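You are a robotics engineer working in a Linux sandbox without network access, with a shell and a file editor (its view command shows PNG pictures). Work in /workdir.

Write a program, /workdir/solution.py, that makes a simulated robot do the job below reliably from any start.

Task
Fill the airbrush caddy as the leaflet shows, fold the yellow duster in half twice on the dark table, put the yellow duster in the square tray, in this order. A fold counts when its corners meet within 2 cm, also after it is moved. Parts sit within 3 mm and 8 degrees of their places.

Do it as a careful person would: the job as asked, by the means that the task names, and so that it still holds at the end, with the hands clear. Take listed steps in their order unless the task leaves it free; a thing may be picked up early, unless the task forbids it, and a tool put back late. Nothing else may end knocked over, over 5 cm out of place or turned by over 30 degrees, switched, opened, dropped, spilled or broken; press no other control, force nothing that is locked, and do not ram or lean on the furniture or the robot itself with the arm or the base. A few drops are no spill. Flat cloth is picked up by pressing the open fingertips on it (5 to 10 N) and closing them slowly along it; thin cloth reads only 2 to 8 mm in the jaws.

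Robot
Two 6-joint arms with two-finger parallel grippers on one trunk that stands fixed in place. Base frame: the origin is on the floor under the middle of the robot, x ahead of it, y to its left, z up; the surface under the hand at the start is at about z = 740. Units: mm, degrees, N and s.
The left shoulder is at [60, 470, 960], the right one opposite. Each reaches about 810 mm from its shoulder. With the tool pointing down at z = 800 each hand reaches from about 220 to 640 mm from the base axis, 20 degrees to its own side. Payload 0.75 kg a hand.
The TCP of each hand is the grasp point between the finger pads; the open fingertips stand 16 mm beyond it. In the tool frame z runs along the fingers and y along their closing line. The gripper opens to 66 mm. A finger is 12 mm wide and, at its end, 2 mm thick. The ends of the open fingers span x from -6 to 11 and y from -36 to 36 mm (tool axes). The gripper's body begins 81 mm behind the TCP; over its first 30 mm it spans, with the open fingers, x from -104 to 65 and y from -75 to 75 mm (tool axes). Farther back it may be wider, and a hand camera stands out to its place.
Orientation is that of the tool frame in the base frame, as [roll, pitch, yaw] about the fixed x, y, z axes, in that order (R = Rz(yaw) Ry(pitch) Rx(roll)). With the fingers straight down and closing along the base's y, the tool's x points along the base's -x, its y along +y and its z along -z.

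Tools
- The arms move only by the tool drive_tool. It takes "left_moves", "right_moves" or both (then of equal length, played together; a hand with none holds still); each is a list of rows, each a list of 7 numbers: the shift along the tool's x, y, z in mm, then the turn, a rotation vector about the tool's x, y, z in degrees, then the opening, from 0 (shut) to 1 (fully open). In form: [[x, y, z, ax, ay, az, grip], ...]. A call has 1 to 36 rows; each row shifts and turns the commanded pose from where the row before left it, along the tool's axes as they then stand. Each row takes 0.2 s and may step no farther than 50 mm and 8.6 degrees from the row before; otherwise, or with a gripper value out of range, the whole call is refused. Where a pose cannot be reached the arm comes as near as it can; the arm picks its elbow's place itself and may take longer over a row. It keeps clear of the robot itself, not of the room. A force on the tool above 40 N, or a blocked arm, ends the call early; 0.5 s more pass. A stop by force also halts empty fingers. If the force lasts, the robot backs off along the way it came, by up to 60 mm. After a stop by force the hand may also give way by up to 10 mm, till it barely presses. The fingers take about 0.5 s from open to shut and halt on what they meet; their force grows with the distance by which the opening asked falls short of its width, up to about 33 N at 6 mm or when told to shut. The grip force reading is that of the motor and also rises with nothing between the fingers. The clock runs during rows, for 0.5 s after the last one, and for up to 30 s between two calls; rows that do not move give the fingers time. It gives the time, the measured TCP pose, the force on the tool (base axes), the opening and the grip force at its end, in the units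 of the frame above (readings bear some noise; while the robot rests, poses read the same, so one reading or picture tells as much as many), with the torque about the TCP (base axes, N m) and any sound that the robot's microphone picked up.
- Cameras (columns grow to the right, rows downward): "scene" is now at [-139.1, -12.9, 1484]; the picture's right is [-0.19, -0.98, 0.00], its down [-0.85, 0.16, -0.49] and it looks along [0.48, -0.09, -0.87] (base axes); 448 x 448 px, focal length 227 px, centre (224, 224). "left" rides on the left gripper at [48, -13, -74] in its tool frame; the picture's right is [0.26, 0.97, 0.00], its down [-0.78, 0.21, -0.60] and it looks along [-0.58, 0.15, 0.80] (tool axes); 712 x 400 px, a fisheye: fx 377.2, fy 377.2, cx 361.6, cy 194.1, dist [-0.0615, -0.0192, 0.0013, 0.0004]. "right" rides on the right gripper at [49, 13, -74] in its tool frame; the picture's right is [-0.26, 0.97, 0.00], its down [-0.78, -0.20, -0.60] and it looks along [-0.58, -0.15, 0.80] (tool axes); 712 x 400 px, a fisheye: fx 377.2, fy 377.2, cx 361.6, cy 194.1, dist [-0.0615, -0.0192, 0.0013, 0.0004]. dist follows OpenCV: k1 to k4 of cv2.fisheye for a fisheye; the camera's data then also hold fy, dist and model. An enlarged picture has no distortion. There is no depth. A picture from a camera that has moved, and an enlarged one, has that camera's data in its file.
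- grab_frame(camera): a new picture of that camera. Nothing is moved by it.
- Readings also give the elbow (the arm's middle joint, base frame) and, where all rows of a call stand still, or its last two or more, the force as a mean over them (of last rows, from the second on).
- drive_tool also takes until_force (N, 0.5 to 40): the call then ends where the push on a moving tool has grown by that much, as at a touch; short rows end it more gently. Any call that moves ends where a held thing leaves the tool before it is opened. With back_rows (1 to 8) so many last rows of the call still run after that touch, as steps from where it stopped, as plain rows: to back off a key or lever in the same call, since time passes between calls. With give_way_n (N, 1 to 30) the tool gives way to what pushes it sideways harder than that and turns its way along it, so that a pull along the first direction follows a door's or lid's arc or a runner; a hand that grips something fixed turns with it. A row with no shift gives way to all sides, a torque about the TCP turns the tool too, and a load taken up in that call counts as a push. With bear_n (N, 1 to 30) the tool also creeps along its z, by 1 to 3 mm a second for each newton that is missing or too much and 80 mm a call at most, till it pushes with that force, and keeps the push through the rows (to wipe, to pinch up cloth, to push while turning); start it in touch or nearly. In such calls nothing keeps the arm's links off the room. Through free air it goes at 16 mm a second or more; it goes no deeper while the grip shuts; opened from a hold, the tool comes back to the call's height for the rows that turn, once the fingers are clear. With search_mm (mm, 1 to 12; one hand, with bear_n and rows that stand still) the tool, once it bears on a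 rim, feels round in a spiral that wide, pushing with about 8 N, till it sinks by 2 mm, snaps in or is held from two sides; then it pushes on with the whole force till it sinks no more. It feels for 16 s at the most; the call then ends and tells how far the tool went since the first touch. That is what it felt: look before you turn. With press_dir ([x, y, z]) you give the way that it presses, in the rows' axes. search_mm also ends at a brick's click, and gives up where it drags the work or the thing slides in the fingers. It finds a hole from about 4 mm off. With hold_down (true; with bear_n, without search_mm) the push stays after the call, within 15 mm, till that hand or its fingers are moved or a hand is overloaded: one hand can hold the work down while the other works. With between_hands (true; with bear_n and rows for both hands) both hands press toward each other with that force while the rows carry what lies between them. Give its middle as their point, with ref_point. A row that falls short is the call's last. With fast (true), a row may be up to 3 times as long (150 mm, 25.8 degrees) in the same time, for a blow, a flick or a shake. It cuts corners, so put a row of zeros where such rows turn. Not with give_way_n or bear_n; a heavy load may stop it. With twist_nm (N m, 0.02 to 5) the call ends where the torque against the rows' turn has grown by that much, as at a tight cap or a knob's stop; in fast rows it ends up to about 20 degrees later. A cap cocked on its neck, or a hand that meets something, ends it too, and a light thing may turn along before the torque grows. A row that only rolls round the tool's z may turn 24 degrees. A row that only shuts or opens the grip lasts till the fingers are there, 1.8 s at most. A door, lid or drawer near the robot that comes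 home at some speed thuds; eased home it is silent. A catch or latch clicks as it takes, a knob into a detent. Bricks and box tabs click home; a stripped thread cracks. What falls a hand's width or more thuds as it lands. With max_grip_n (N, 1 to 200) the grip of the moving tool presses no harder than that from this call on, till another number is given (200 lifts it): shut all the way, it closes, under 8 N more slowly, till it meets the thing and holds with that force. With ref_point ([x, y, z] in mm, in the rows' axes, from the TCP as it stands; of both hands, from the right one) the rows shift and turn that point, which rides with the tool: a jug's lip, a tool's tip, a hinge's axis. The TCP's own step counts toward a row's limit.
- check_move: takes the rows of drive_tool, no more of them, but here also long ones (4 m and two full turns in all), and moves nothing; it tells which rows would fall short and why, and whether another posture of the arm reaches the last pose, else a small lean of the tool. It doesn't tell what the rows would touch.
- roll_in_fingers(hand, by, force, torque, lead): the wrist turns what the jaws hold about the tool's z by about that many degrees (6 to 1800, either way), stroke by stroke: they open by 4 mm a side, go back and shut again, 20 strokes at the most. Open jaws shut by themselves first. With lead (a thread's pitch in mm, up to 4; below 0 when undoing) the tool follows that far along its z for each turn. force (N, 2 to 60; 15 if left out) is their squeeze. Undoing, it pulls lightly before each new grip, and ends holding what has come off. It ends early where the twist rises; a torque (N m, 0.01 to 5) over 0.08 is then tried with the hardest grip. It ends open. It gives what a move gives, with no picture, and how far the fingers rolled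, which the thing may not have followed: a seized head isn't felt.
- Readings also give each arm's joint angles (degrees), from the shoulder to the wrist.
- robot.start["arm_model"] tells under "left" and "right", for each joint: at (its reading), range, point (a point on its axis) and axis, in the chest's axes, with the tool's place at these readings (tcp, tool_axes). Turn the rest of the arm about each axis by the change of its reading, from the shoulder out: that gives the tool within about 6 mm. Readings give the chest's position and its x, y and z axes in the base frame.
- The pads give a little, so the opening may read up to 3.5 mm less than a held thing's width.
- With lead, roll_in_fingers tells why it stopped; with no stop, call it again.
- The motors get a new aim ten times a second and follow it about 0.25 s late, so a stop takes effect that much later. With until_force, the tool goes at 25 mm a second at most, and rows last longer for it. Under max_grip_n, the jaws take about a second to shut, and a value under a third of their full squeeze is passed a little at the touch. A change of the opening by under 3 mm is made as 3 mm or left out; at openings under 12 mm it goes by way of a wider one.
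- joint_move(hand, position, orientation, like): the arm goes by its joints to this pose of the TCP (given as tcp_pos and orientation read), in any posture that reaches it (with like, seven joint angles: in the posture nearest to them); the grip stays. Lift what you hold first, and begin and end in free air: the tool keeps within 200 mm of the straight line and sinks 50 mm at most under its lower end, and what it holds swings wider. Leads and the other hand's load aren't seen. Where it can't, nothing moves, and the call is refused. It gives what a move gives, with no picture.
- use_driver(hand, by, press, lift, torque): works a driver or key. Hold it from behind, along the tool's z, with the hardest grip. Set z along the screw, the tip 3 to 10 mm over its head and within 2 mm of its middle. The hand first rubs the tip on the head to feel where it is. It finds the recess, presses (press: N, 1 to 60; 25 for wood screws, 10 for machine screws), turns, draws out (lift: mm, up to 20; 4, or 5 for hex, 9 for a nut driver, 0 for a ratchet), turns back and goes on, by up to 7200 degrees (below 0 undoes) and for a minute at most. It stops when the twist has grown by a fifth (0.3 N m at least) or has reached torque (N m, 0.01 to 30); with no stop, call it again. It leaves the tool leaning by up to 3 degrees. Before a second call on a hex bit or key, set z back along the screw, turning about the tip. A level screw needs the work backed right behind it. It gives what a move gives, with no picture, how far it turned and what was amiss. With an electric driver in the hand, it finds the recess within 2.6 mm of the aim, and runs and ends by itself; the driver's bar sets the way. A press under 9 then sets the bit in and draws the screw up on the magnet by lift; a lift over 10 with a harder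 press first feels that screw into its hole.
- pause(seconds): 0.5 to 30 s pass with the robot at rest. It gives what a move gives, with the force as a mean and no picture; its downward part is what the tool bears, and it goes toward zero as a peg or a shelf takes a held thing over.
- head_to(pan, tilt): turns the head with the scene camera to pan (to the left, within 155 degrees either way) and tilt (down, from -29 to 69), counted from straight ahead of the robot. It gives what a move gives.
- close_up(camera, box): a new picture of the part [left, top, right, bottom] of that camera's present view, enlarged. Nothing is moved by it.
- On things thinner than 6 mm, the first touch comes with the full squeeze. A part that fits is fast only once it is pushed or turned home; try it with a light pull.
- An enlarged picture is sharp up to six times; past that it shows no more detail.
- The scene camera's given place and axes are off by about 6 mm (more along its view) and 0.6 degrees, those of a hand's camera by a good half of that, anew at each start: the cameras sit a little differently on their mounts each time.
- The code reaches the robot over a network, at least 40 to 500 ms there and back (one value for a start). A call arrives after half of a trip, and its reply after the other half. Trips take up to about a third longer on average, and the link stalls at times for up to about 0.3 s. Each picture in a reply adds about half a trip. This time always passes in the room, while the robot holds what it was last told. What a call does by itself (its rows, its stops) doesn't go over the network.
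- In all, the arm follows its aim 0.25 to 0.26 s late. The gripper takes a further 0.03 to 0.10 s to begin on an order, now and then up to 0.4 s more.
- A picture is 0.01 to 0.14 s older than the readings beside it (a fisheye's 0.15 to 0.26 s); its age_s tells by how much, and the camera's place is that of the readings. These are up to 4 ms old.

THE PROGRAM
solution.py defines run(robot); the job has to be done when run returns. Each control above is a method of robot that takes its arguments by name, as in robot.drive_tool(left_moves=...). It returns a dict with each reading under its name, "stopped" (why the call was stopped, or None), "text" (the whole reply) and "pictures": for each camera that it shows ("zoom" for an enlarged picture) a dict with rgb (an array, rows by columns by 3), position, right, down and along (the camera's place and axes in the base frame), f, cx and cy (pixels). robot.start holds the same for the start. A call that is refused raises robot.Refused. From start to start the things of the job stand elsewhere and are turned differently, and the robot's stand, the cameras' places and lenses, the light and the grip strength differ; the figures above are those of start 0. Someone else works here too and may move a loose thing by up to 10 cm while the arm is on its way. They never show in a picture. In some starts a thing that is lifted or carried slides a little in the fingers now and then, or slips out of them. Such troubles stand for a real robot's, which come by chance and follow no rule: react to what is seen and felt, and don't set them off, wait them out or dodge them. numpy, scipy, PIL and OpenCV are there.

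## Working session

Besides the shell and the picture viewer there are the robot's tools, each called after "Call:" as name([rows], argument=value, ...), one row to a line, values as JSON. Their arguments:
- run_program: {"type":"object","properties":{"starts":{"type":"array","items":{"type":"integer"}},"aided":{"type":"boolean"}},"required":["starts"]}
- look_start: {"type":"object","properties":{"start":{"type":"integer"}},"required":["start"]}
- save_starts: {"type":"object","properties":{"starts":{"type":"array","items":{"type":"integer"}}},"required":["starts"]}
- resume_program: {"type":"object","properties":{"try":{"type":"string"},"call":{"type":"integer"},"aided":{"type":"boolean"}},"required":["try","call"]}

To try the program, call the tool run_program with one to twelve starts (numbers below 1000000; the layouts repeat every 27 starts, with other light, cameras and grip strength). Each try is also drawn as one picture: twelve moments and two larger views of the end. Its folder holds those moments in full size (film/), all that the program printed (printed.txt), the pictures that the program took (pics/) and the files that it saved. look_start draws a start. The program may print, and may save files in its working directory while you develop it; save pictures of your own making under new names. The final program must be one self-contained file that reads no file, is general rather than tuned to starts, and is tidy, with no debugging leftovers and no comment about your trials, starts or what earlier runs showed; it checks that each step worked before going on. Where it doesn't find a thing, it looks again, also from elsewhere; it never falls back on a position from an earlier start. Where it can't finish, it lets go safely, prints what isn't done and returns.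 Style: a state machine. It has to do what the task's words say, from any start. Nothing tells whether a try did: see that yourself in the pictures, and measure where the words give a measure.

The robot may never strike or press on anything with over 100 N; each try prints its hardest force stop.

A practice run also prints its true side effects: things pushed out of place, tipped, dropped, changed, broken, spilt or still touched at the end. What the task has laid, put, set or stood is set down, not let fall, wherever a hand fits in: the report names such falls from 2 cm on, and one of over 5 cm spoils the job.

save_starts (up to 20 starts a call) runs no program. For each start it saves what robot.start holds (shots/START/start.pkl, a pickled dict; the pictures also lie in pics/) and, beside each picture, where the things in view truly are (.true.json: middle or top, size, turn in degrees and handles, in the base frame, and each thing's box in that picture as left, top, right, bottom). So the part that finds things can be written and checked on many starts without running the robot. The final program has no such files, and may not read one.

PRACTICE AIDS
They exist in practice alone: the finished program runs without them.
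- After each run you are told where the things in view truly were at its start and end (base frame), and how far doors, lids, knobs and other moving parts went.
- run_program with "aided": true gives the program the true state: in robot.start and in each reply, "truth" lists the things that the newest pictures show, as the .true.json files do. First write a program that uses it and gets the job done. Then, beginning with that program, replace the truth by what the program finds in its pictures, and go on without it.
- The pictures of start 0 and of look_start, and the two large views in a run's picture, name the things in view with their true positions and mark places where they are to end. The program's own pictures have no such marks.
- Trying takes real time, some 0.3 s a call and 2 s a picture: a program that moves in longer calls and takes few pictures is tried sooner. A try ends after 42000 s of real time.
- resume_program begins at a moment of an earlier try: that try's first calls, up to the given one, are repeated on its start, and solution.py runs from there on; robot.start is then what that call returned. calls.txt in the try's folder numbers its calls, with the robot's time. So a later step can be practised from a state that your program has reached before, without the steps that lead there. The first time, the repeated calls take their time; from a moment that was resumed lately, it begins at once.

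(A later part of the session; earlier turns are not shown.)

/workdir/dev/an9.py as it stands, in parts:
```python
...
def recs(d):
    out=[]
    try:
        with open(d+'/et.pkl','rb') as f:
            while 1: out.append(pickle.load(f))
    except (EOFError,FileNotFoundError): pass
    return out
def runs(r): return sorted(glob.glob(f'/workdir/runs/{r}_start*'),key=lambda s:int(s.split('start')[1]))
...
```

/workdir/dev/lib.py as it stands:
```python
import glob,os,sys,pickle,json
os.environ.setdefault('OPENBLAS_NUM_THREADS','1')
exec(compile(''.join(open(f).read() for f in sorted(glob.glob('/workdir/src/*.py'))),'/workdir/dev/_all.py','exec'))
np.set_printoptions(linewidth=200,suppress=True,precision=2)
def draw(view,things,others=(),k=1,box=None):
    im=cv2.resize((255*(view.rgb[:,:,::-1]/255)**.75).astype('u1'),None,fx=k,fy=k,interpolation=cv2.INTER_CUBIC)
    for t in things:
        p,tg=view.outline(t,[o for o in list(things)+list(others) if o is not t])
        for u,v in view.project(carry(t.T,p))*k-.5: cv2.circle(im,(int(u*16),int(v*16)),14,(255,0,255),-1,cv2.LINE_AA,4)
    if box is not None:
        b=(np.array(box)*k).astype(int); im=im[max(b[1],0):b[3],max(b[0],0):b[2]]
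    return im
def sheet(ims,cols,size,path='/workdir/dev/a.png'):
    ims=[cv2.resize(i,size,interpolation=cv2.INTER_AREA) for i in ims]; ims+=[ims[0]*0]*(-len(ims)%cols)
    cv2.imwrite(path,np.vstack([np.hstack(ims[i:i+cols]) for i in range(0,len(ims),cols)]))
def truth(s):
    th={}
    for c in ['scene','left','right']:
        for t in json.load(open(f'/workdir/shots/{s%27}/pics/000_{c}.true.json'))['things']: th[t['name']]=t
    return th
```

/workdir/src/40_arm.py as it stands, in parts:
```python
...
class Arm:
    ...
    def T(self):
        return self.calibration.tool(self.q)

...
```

View /workdir/dev/a.png

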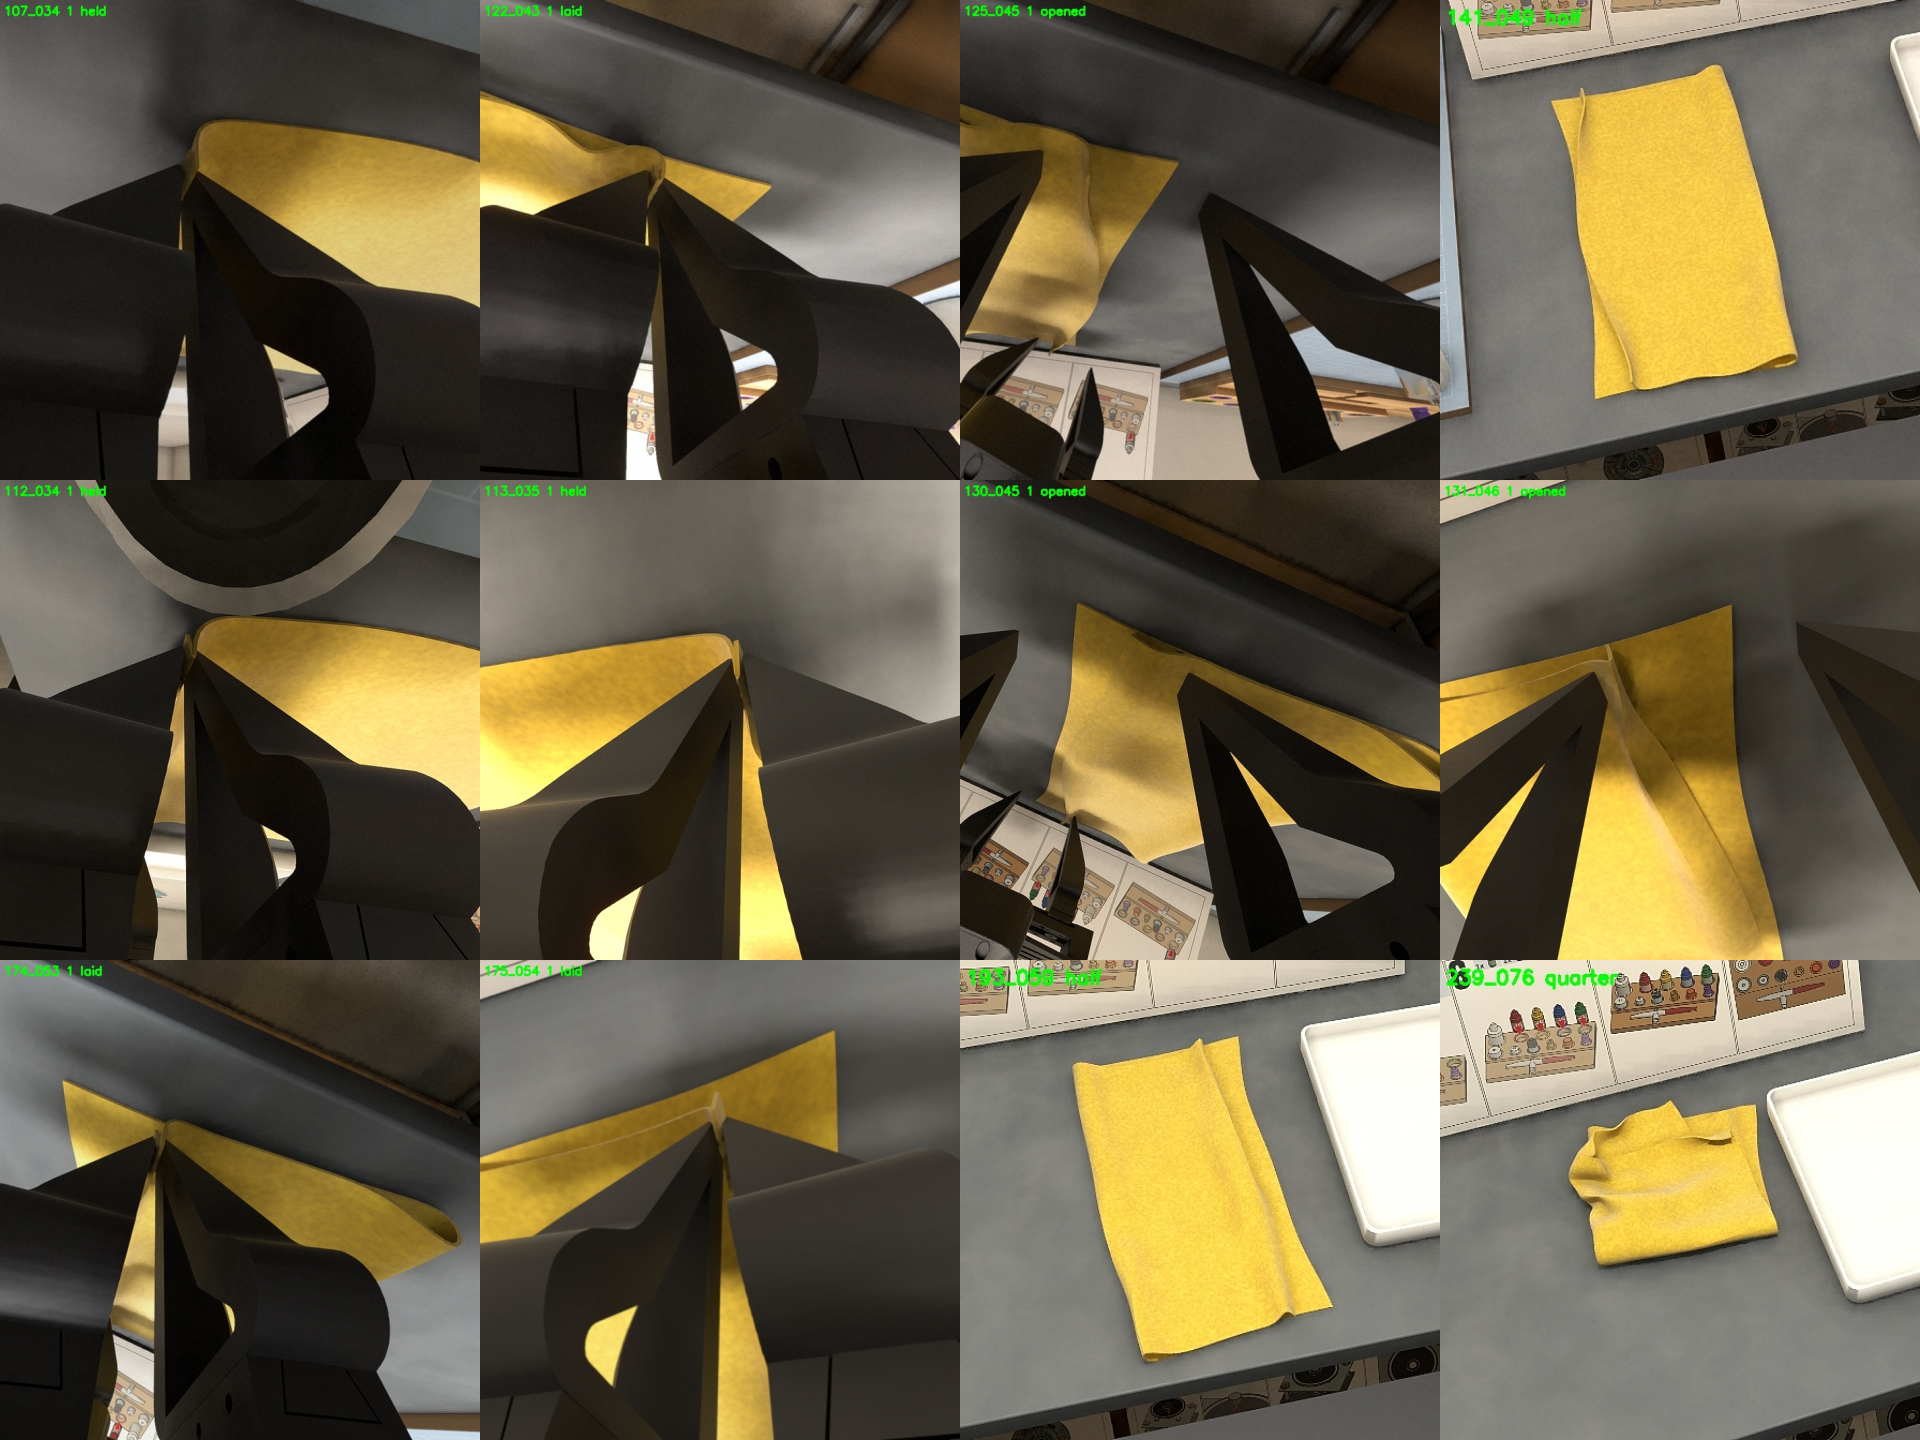

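```bash
cd /workdir/dev; cat drv/c6.py; ls an*.py; cat an8.py 2>/dev/null | head -30; grep -n "class Fingers" -A42 ../src/20_shapes.py
```

```text
def true_corners(job):
    return np.array(truth_things(_last[0])['yellow duster']['own_corners'], float) + job.offset
def body_map(job, g):
    arm = job.arms[0]
    for n in range(14):
        y, z = g.choice([-60, 0, 100, 200]), g.choice([748, 748, 870, 1000]); yaw, tilt = g.choice([0, 90, 180, 270]), g.choice([0, 15, 30, 45])
        T = tips_at(turn(-Y * tilt) @ turn(-X * 20) @ pointing(yaw), np.array([400., y, z])); A = arm.aim; tw = twist_between(A, T)
        rows = [[*(tw[:3] @ A[:3, :3]), *(tw[3:] @ A[:3, :3]), 1]] + [[*(-X * 8 @ T[:3, :3]), 0, 0, 0, 1]] * 28
        try: text = job.link.robot.check_move(left_moves=rows)['text']
        except Exception as e: text = str(e)
        with open('body.pkl', 'ab') as f: pickle.dump((T, y, z, yaw, tilt, text), f)
def grab(job, t, ahead, groups, near, tag):
    left, right = job.arms; c = true_corners(job); P.update(t); s = int(np.sign(ahead[0]))
    pinch = Pinch(job.world, {left: s, right: -s}, ahead); pinch.leans = -s * np.array([1, -1]) * t['lean']
    out = np.array([pinch.across * s, -pinch.across * s])
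    edges = np.array([ahead * (c[k] @ ahead).max() + o * ((c[k] @ o).min() - i) for k, o, i in zip(groups, out, t['inset'])])
    pinch.approach(edges, near); pinch.scoop(); closed = pinch.points
    try: pinch.lift(22)
    except Trouble: pass
    for arm in job.arms: dump(arm.look(frame_at(tips(arm), 24)).rgb, f"{tag} {t['opening']} t{t['tilt']} s{t['share']}")
    snap(job, 'held')
    return pinch, dict(t, tag=tag, groups=groups, ahead=ahead, out=out, edges=edges, before=c, closed=closed, at=pinch.points, T=[a.T for a in job.arms], jaws=[a.opening for a in job.arms],
                       held=true_corners(job), attitudes=pinch.attitudes)
def regrab(job, g, t, *a):
    for k in range(6):
        try: return grab(job, t, *a)
        except Trouble as e:
            note('RETRY', str(e), str(t))
            for arm in job.arms:
                if tips(arm)[2] < TABLE_Z + 20: quiet(lambda: arm.move(shifted(arm.T, Z * 25), 30, .3))
            t['tilt'] = max(t['tilt'] // 2, 0) if k < 3 else 0; t['last_tilt'] = min(t['last_tilt'], t['tilt']); t['share'] = min(t['share'], 1)
            if k > 1: t['lean'] = np.array([32, 32])
    raise Trouble('no grab')
def drop(job, pinch, r, ends):
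    try: pinch.go(ends, tilt=r['rtilt'], pace=.3)
    except Trouble as e: note('DROP', str(e))
    r.update(let=pinch.points, let_attitudes=pinch.attitudes, let_ahead=pinch.ahead); quiet(pinch.let_go); snap(job, 'let go'); r['after'] = true_corners(job)
    with open('et.pkl', 'ab') as f: pickle.dump(r, f)
def trial(g, most):
    tilt = int(min(g.choice([0, 6, 12, 12, 20, 30]), most))
    return dict(opening=int(g.choice([24, 32, 44, 56])), tilt=tilt, last_tilt=int(g.choice([tilt, tilt, min(tilt, 4)])), share=float(g.choice([1, 1, 1.4, .5, 0 if tilt < 7 else 1])), force=float(g.choice([1, 2, 3.5])),
                snap=int(g.choice([0, 13])), lean=g.choice([8, 20, 36], 2), inset=g.choice([12, 20], 2), gap=5, rtilt=int(g.choice([-25, 0, 20])), stroke=int(g.choice([0, 12, 20])), release=int(g.choice([12, 20])))
def run(robot):
    g = np.random.default_rng(int(os.getcwd().split('start')[-1]))
    def sequence():
        job = clear_duster(robot); world = job.world; _job[0] = job; wall('cloth')
        world.tray = find_tray(cloth_look(job, 'flat')); save_job(job, 'flat'); quiet(lambda: body_map(job, g))
        job.offset = (world.duster.corners.mean(0) - np.mean(truth_things(_last[0])['yellow duster']['own_corners'], 0)) * (1, 1, 0)
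        c0 = true_corners(job); ahead = unit((c0[2] + c0[3] - c0[0] - c0[1]) * (1, 1, 0)); centre = c0.mean(0); most = 12 if centre[0] < 450 else 30
        for n in range(9):
            t = trial(g, most) if n < 6 else dict(trial(g, 8), opening=[44, 36, 50][n - 6], tilt=8, last_tilt=8, share=1, force=2, inset=np.array([18, 18]), lean=np.array([28, 12]))
            pinch, r = regrab(job, g, t, ahead, [[2], [3]], n > 0, 'one')
            if n >= 6 and min(r['jaws']) > .4 and min(r['held'][2:, 2]) > 748: break
            t['rtilt'] = r['rtilt'] = min(t['rtilt'], most - 8)
            ends = c0[[2, 3]] - r['out'] * t['inset'][:, None] - ahead * 12; ends[:, 2] = TABLE_Z + 6
            drop(job, pinch, r, ends)
        wall('tested'); pinch.reverse(); top = pinch.points; top[:, 0] = max(centre[0] - 170, 302); top[:, 2] = TABLE_Z + 120
        pinch.go(top); snap(job, 'risen'); c = true_corners(job)
        ends = c[[1, 0]] - r['out'] * 18 - pinch.ahead * 12; ends[:, 2] = TABLE_Z + 6; r.update(tag='fold', rtilt=int(g.choice([0, 20])), risen=c); P.update(stroke=15)
        pinch.go(ends - pinch.ahead * 60 + Z * 42, tilt=r['rtilt']); drop(job, pinch, r, ends); tell(_last[0], 'half'); wall('half'); c0 = true_corners(job)
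        for n in range(5):
            t = trial(g, 30 if centre[0] < 500 else 12); t['lean'] = np.array([36, g.choice([8, 20, 36])])
            pinch, r = regrab(job, g, t, -ahead, [[1, 2], [0, 3]], True, 'two')
            ends = c0[[1, 0]] - r['out'] * t['inset'][:, None] + ahead * 12; ends[:, 2] = TABLE_Z + 6
            drop(job, pinch, r, ends)
        wall('end')
    quiet(sequence)
an1.py
an2.py
an3.py
an4.py
an5.py
an6.py
an7.py
an8.py
an9.py
from an6 import *
from lib import *
import re
rows=[]
for p in sorted(glob.glob('/workdir/runs/018_*/body.pkl')):
    for T,y,z,yaw,tilt,text in recs(p):
        m=re.search(r'row (\d+): ([^;]*);',text)
        if m and 'body' not in m[2] and 'itself' not in m[2]: why=m[2][:40]
        else: why=''
        k=int(m[1]) if m else 30
        x=400-8*(k-2)   # last good row
        P=carry(shifted(T,X*(x-400)),np.vstack([Fingers(66).points(),hand_points(1)]))
        i=P[:,0].argmin(); wrist=carry(shifted(T,X*(x-400)),(0,0,-200))
        rows.append((int(z),int(yaw),int(tilt),int(y),x,P[i].round(),wrist.round(),why))
seen=set()
for r in sorted(rows,key=lambda r:r[:4]):
    if r[:4] in seen: continue
    seen.add(r[:4])
    if r[0]<1000 or r[1]==90: print(*r)
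227:class Fingers:
228-    """Both fingers at one opening, in the tool frame."""
229-    TIP = 16.0
230-    DEPTHS = np.array([0, 58, 64, 76, 85, 97.0])
231-    BACK = np.array([-1, -21.5, -27, -31, -22, -22.0])
232-    FRONT = np.array([8.5, 20.7, 29, 32, 22, 22.0])
233-    middle, reach = -Z * 33, 85
234-
235-    def __init__(self, opening):
236-        self.half = opening / 2 + 0.5
237-
238-    def section(self, depth):
239-        """Spans in x and in |y| at a depth behind the fingertips."""
240-        return (np.interp(depth, self.DEPTHS, self.BACK), np.interp(depth, self.DEPTHS, self.FRONT),
241-                self.half + 0.09 * depth, self.half + np.minimum(2.9 + 0.41 * depth, 27))
242-
243-    def distance(self, points):
244-        x, y, depth = points[..., 0], abs(points[..., 1]), self.TIP - points[..., 2]
245-        back, front, inner, outer = self.section(np.clip(depth, 0, None))
246-        return np.max([back - x, x - front, inner - y, y - outer, -depth], 0)
247-
248-    def points(self):
249-        out = []
250-        for depth in (0, 5, 10, 16, 23, 30, 38, 46, 55, 64, 76, 88):
251-            back, front, inner, outer = self.section(depth)
252-            for x in np.linspace(back, front, 2 + depth // 20):
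253-                out += [(x, side * y, self.TIP - depth) for side in (1, -1) for y in (inner, outer)]
254-        return np.array(out)
255-
256-
257-class Fingertips:
258-    """The outline of the fingers' ends as the hand camera sees it."""
259-    middle, reach = Z * Fingers.TIP, 0
260-
261-    def __init__(self, opening):
262-        self.fingers = Fingers(opening)
263-
264-    def edges(self, eye, step):
265-        (back, front, inner, outer), far = self.fingers.section(0), self.fingers.section(32)
266-        tip = Fingers.TIP
267-        return joined([line_points(np.multiply(a, (1, side, 1)), np.multiply(b, (1, side, 1)), 1) for side in (1, -1)
268-                       for a, b in (((back, inner, tip), (far[0], far[2], tip - 32)),
269-                                    ((front, outer, tip), (far[1], far[3], tip - 32)),
```

```bash
cd /workdir/dev; python - <<'E'
import glob,pickle,numpy as np
from an9 import recs,runs
rows=[]
for d in runs('018'):
    for n,r in enumerate(recs(d)):
        if r['tag']!='one' : continue
        for h in (0,1):
            k=r['groups'][h][0]; a=r['ahead']; T=r['T'][h]
            off=r['held'][k]-r['at'][h]; b=r['before'][k]
            flat=abs(b[2]-741)<1.5
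            aft=r['after'][k]-r['let'][h]
            rows.append((r['opening'],r['tilt'],r['last_tilt'],r['share'],r['force'],n,round(r['jaws'][h],1),round(off@a),round(off@-T[:3,2]),'| rel',r['rtilt'],r['stroke'],round(aft@a),round(r['after'][k][2]-740),d[-3:]))
for r in sorted(rows):
    if r[5]<2 or r[0]==24: print(*r)
E
grep -n "" /workdir/runs/018_start39/notes.txt 2>/dev/null | tail -1; ls ../runs | grep 018
```

```text
24 0 0 0.0 2.0 5 0.0 -5 -16 | rel -25 0 -12 1 t66
24 0 0 0.0 2.0 5 0.0 -5 -14 | rel -25 0 22 2 t66
24 6 4 1.4 3.5 1 1.8 0 5 | rel 20 0 22 3 117
24 6 4 1.4 3.5 1 1.8 2 17 | rel 20 0 21 7 117
24 6 6 0.5 1.0 2 0.3 5 -8 | rel 0 20 37 1 120
24 6 6 0.5 1.0 2 3.2 4 13 | rel 0 20 22 18 120
24 6 6 0.5 2.0 5 0.0 -1 -12 | rel -25 0 4 1 t53
24 6 6 0.5 2.0 5 2.2 2 2 | rel -25 0 30 1 t53
24 6 6 1.0 1.0 0 1.1 1 2 | rel -25 20 11 10 t39
24 6 6 1.0 1.0 0 1.6 3 3 | rel -25 20 16 3 t39
24 6 6 1.0 1.0 2 1.7 0 9 | rel -25 20 21 12 134
24 6 6 1.0 1.0 2 1.9 4 15 | rel -25 20 21 1 134
24 6 6 1.0 1.0 3 1.8 1 16 | rel 20 20 22 9 117
24 6 6 1.0 1.0 3 1.8 1 18 | rel 20 20 16 10 117
24 6 6 1.0 3.5 0 0.0 17 -7 | rel 0 12 22 1 t36
24 6 6 1.0 3.5 0 0.8 2 4 | rel 0 12 4 11 t36
24 12 4 1.0 1.0 2 0.0 15 -9 | rel 0 0 18 1 107
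24 12 4 1.0 1.0 2 0.9 0 6 | rel 0 0 10 8 107
24 12 4 1.0 3.5 2 0.0 14 -7 | rel 0 20 20 2 t93
24 12 4 1.0 3.5 2 0.0 21 -16 | rel -25 12 31 1 t66
24 12 4 1.0 3.5 2 0.8 3 10 | rel -25 12 18 10 t66
24 12 4 1.0 3.5 2 2.0 -1 10 | rel 0 20 11 10 t93
24 12 12 0.5 1.0 0 0.0 4 -12 | rel 20 0 14 1 117
24 12 12 0.5 1.0 0 1.8 8 4 | rel 20 0 17 13 117
24 12 12 0.5 1.0 5 1.6 6 19 | rel -25 12 27 1 t93
24 12 12 0.5 1.0 5 2.7 1 12 | rel -25 12 32 11 t93
24 12 12 1.0 1.0 0 0.0 28 -22 | rel 20 12 23 1 t90
24 12 12 1.0 1.0 0 1.1 -1 6 | rel 20 12 4 7 t90
24 12 12 1.0 1.0 3 1.7 0 14 | rel 20 20 22 3 134
24 12 12 1.0 1.0 3 2.3 1 2 | rel 20 20 28 1 134
24 12 12 1.0 2.0 4 0.0 11 -9 | rel -25 20 11 1 107
24 12 12 1.0 2.0 4 0.0 11 -2 | rel -25 20 0 7 107
24 12 12 1.0 3.5 1 0.0 -1 -5 | rel -25 0 -3 1 107
24 12 12 1.0 3.5 1 0.0 12 -13 | rel -25 0 3 1 107
24 12 12 1.0 3.5 2 0.0 15 -14 | rel 20 0 43 1 t36
24 12 12 1.0 3.5 2 0.0 29 14 | rel 20 0 45 12 t36
24 12 12 1.4 2.0 0 0.0 18 -9 | rel 0 20 7 1 t66
24 12 12 1.4 2.0 0 0.0 23 -8 | rel 0 20 7 1 t66
24 20 20 1.0 2.0 1 0.0 15 -9 | rel -25 20 38 2 134
24 20 20 1.0 2.0 1 1.5 0 1 | rel -25 20 20 1 134
24 20 20 1.0 3.5 4 1.8 1 7 | rel 20 20 18 10 117
24 20 20 1.0 3.5 4 1.8 3 8 | rel 20 20 19 5 117
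24 30 30 1.0 3.5 2 0.0 15 -11 | rel -25 12 25 1 t90
24 30 30 1.0 3.5 2 1.6 4 7 | rel -25 12 6 13 t90
32 0 0 1.0 2.0 1 2.6 1 8 | rel -25 12 29 1 120
32 0 0 1.0 2.0 1 3.2 3 11 | rel -25 12 29 13 120
32 6 6 0.5 3.5 0 0.0 11 -12 | rel 0 12 24 1 t63
32 6 6 0.5 3.5 0 0.6 0 11 | rel 0 12 9 19 t63
32 6 6 1.0 3.5 0 0.0 23 -11 | rel 0 12 20 1 t93
32 6 6 1.0 3.5 0 0.8 -1 11 | rel 0 12 9 10 t93
32 12 12 0.5 1.0 1 0.0 -3 2 | rel 20 0 30 4 t63
32 12 12 0.5 1.0 1 2.6 0 7 | rel 20 0 11 16 t63
32 12 12 1.0 3.5 1 0.9 3 3 | rel 0 20 9 2 t66
32 12 12 1.0 3.5 1 1.3 0 7 | rel 0 20 10 1 t66
32 12 12 1.4 3.5 0 0.0 20 -9 | rel 0 0 6 1 107
32 12 12 1.4 3.5 0 0.2 18 -5 | rel 0 0 4 1 107
32 12 12 1.4 3.5 1 0.0 0 6 | rel 0 0 -3 5 t80
32 12 12 1.4 3.5 1 0.0 31 -10 | rel 0 0 10 1 t80
44 0 0 0.0 3.5 1 1.9 4 8 | rel -25 12 48 2 t39
44 0 0 0.0 3.5 1 2.9 1 2 | rel -25 12 22 1 t39
44 0 0 1.4 2.0 0 2.5 9 -6 | rel 0 12 25 1 134
44 0 0 1.4 2.0 0 2.7 2 2 | rel 0 12 20 1 134
44 12 12 1.0 3.5 1 1.6 1 11 | rel 4 20 8 11 t93
44 12 12 1.0 3.5 1 2.0 7 6 | rel 4 20 16 1 t93
44 30 30 1.0 1.0 0 0.0 28 7 | rel -25 12 14 3 t80
44 30 30 1.0 1.0 0 1.0 30 -3 | rel -25 12 10 1 t80
56 0 0 1.0 1.0 0 2.4 0 7 | rel 20 20 3 1 t53
56 0 0 1.0 1.0 0 2.6 3 1 | rel 20 20 23 2 t53
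56 0 0 1.0 3.5 1 2.9 1 5 | rel 0 12 38 1 t36
56 0 0 1.0 3.5 1 7.8 1 7 | rel 0 12 19 58 t36
56 12 4 1.0 1.0 0 2.3 -1 6 | rel -25 0 35 3 120
56 12 4 1.0 1.0 0 2.3 3 5 | rel -25 0 28 9 120
56 12 12 1.0 3.5 1 0.0 48 -8 | rel 0 12 21 1 t90
56 12 12 1.0 3.5 1 1.8 2 16 | rel 0 12 10 8 t90
56 20 20 1.0 3.5 1 2.1 2 1 | rel 20 0 13 2 t53
56 20 20 1.0 3.5 1 2.6 51 3 | rel 20 0 55 1 t53
232:
018_start107
018_start117
018_start120
018_start134
018_start36
018_start39
018_start53
018_start63
018_start66
018_start80
018_start90
018_start93
```

```bash
cd /workdir; grep -E "WALL|TRUTH" runs/019_start525/notes.txt | cut -c1-60; sed -n '/STATE flat/,/WALL half/p' runs/019_start525/notes.txt | grep -v TRUTH | cut -c1-200; cat src/80_job.py
```

```text
[0 0s] WALL start 20:14:00
[71 146s] TRUTH cleared [[555, -160, 741], [559, 101, 741], 
[88 194s] WALL cloth 20:26:17
[96 201s] TRUTH flat [[555, -160, 741], [559, 101, 741], [29
[97 201s] TRUTH flat [[555, -160, 741], [559, 101, 741], [29
[107 226s] TRUTH 1 before [[555, -160, 741], [559, 101, 741]
[112 234s] TRUTH 1 held [[548, -161, 741], [553, 99, 741], [
[115 252s] TRUTH 1 turned [[526, 14, 749], [268, 26, 761], [
[118 259s] TRUTH 1 half down [[530, 2, 741], [270, -3, 741],
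[127 274s] TRUTH 1 laid [[531, 20, 741], [271, 12, 741], [27
[130 277s] TRUTH 1 opened [[531, 23, 741], [271, 10, 741], [
[133 280s] TRUTH 1 swept [[532, 52, 741], [272, 38, 741], [2
[144 302s] TRUTH half [[531, 50, 741], [272, 39, 741], [275,
[145 302s] TRUTH half [[531, 50, 741], [272, 39, 741], [275,
[145 302s] WALL half 20:41:15
[153 324s] TRUTH 2 before [[531, 50, 741], [272, 39, 741], [
[158 332s] TRUTH 2 held [[525, 56, 741], [297, 32, 756], [29
[160 337s] TRUTH 2 risen [[464, 61, 741], [298, 34, 859], [2
[169 349s] TRUTH 2 laid [[464, 69, 741], [432, 53, 751], [42
[172 352s] TRUTH 2 opened [[465, 68, 741], [433, 52, 761], [
[175 356s] TRUTH 2 swept [[478, 69, 741], [464, 51, 762], [4
[185 375s] TRUTH quarter [[478, 69, 741], [460, 49, 762], [4
[186 375s] TRUTH quarter [[478, 69, 741], [460, 49, 762], [4
[186 375s] WALL quarter 20:51:50
[191 389s] TRUTH 3 before [[478, 69, 741], [460, 49, 762], [
[195 398s] TRUTH 3 held [[468, 70, 741], [454, 46, 764], [48
[197 406s] TRUTH 3 over tray [[475, -171, 761], [459, -205, 
[199 410s] TRUTH 3 laid [[460, -206, 745], [451, -238, 766],
[201 413s] TRUTH 3 opened [[460, -206, 745], [449, -237, 766
[210 422s] TRUTH stowed [[460, -206, 745], [449, -237, 766],
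[211 422s] TRUTH stowed [[460, -206, 745], [449, -237, 766],
[211 422s] WALL stowed 20:58:29
[97 201s] STATE flat
[100 216s] edge left [-0.23 -0.01  0.  ]
[101 216s] edge right [ 0.73 -2.92  0.  ]
[102 220s] through [16.  1.  4.  1.] [ 1.35 -0.16 -0.09 41.4 ] [ 0.7   0.5   0.23 40.  ]
[108 228s] press [ 0.02  0.34 -0.12  0.1   1.1  14.7 ] [ 0.75  0.52 -0.38  1.8   1.4  12.2 ]
[109 232s] closed [-2.47 -3.53  0.76  1.7  -3.2   6.6   2.7   7.9 ] [-3.37  2.75  0.33  1.6   3.5   8.4   2.2  32.  ]
[110 234s] through [16.  1.  4.  1.] [-0.56  0.26 -2.2   2.5 ] [-0.45 -0.65 -2.86  2.2 ]
[114 252s] through [16.  0. 16. 28.] [-0.4   0.43 -1.81  2.5 ] [ -0.46  -0.49 -12.04   2.2 ]
[116 259s] through [ 20. -12.  16.   0.] [-0.85  0.09 -4.39  2.5 ] [-1.14 -0.54 -7.34  2.2 ]
[118 259s] corners [260.04   1.42 741.   518.71   5.42 741.  ] [-4.96 15.96  0.   -5.04 19.96  0.  ]
[119 264s] through [-16.   0. -16.   0.] [-1.15  2.06 -8.69  2.5 ] [-0.73 -0.95 -2.72  2.2 ]
[120 264s] corner left [258.67  -3.21 741.  ] [-1.37 -4.63  0.  ]
[121 264s] corner right [521.09   6.79 741.  ] [2.37 1.37 0.  ]
[122 269s] through [-16.   0. -16. -16.] [-0.16  2.46 -7.73  2.5 ] [-1.15  0.34 -2.64  2.2 ]
[123 269s] corner left [258.71  -1.25 741.  ] [0.04 1.96 0.  ]
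[124 269s] corner right [520.46   9.17 741.  ] [-0.63  2.37  0.  ]
[125 274s] through [-16.   0. -24. -16.] [ 0.99  1.04 -5.14  2.5 ] [-0.22 -0.98 -1.42  2.2 ]
[131 280s] through [-16.   0. -24. -16.] [ 0.94 -3.17 -0.07 60.1 ] [ 0.81 -1.12 -0.62 59.6 ]
[134 286s] through [-16.   0. -16.   0.] [-0.47 -0.51 -2.49 59.9 ] [ 0.7  -1.57 -3.91 59.6 ]
[144 302s] cloth [263.56 -88.23 528.46 -75.19 519.43  54.25 261.55  43.21] 33098.5 True
[145 302s] WALL half 20:41:15


# ----------------------------------------------------------------- the job

class Job:
    """The state machine. Each state is a method that gives the next state."""
    PARTS = ['airbrush', *KIT]
    WORK_AREA = [np.array([500, y, BOARD_Z]) for y in (130, -250, 480)]

    def __init__(self, robot):
        self.link = Link(robot)
        self.head, self.arms = Head(self.link), [Arm(self.link, name) for name in ('left', 'right')]
        self.world = self.planner = self.view = None
        self.placed, self.failures, self.undone = [], Counter(), []

    def run(self, state):
        while state is not None:
            save_job(self, state.__name__)  # dev
            try:
                state = state()
            except Trouble as trouble:
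                note('TROUBLE', state.__name__, trouble)  # dev
                state = self.after(trouble, state)
        if self.undone:
            print('Not done:', '; '.join(self.undone))

    @property
    def waiting(self):
        """The parts that still have to go in, in the leaflet's order."""
        return [name for name in self.PARTS if name not in self.placed and self.failures[name] < 7]

    def after(self, trouble, state):
        """Count a failure and choose the state that recovers from it."""
        if state == self.fill and self.waiting:
            self.failures[self.waiting[0]] += 1
            return self.free_hands
        self.failures[state.__name__] += 1
        if self.failures[state.__name__] < 4:
            return self.free_hands
        self.undone.append(str(trouble))
        return None

    def alone(self, arm):
        """Get one arm ready to work, with the other out of its way."""
        for other in self.arms:
            if other is not arm:
                park(self.world, other)
        if not arm.calibrated:
            calibrate(self.world, arm)
            if arm.side < 0 and self.world.duster is not None:
                calibrate_over_duster(self.world, arm, 2)
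        return arm

    def look_over(self, target):
        """A view of the scene camera with both hands out of it."""
        for arm in self.arms:
            park(self.world, arm)
        view = self.head.survey(target)
        balance(view, self.head.tones)
        return view

    def locate_caddy(self):
        for target in self.WORK_AREA:
            view = self.look_over(target)
            try:
                if self.world is not None and self.head.confirms(view, self.world):
                    return view
                caddy = self.head.level(view, find_caddy(view))
            except Trouble:
                continue
            if self.world is None:
                self.world = World(caddy)
                self.planner = Planner(self.world, self.arms)
            self.world.set_caddy(caddy)
            for name in self.placed:
                self.world.parts[name] = self.world.parts[name].at(self.world.place(name))
            reference = board_tones(view, self.world)
            self.head.tones = view.balance = self.head.tones if reference is None else reference
            return view
        raise Trouble('the caddy is not found')

    def survey(self):
        """Find the caddy, the duster and every part that is not yet in its place."""
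        view = self.locate_caddy()
        world = self.world
        try:
            world.duster = Cloth(view)
        except Trouble:
            world.duster = None
        loose = [name for name in self.PARTS if name not in self.placed]
        world.parts = {name: world.parts[name] for name in self.placed}
        for name in loose:
            part = Thing(name, shape_of(name), world.place(name))
            if self.failures[name] and merit_of(view, part, world.others() + [world.caddy]) > 0.85:
                world.parts[name] = part
        world.parts.update(Finder(view, world).find([name for name in loose if name not in world.parts]))
        return self.fill if all(name in world.parts for name in self.waiting) else self.seek

    def seek(self):
        """Look for missing parts to both sides, then from above with a hand camera."""
        world = self.world
        spots = carry(world.caddy.T, [(x, y, 0) for y in (0, 190, -190, -380) for x in (-190, -20)])
        for index, target in enumerate(self.WORK_AREA[1:] + list(spots)):
            missing = [name for name in self.waiting if name not in world.parts]
            if not missing:
                break
            if index < 2:
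                view = self.look_over(target)
            else:
                arm = self.alone(self.arms[int(target[1] < -100)])
                hover(world, arm, target, 300)
                view = arm.look(frame_at(target, 130))
            world.parts.update(Finder(view, world).find(missing))
        return self.fill

    def fill(self):
        """Take the next part one move nearer to its place."""
        if not self.waiting:
            return self.finish
        name, world = self.waiting[0], self.world
        if name not in world.parts:
            raise Trouble(f'the {name} is not found')
        if not world.parts[name].plain:
            examine(world, self.alone(self.arms[int(world.parts[name].middle[1] < -120)]), name)
        move = self.planner.next_move(world.parts[name], self.failures[name])
        note('PLAN', name, move.arm.name, move.final, move.cost, move.width, move.pick[:3, 2], move.goal[:3, 3], move.arm.calibration.joints(move.pick), move.arm.calibration.joints(move.place))  # dev
        self.alone(move.arm)
        Handler(world, move).run()
        self.failures[name] += 0.5
        off, turned = world.error(world.parts[name])
        note('RESULT', name, round(off, 1), round(turned, 1))  # dev
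        if off < 2.7 and turned < 6:
            world.parts[name] = world.parts[name].at(world.place(name))
            self.placed.append(name)
        return self.fill

    def free_hands(self):
        """Put down what a hand still holds and draw it back."""
        for arm in self.arms:
            if arm.held is not None and arm.opening > 5:
                Handler(self.world, self.planner.aside(arm)).put()
            arm.held = None
            if not arm.parked and self.world is not None:
                withdraw(self.world, arm)
        return self.survey

    def finish(self):
        for arm in self.arms:
            park(self.world, arm)
        self.undone += [f'the {name} is not in the caddy' for name in self.PARTS if name not in self.placed]
        return None


def run(robot):
    job = Job(robot)
    job.run(job.survey)
```

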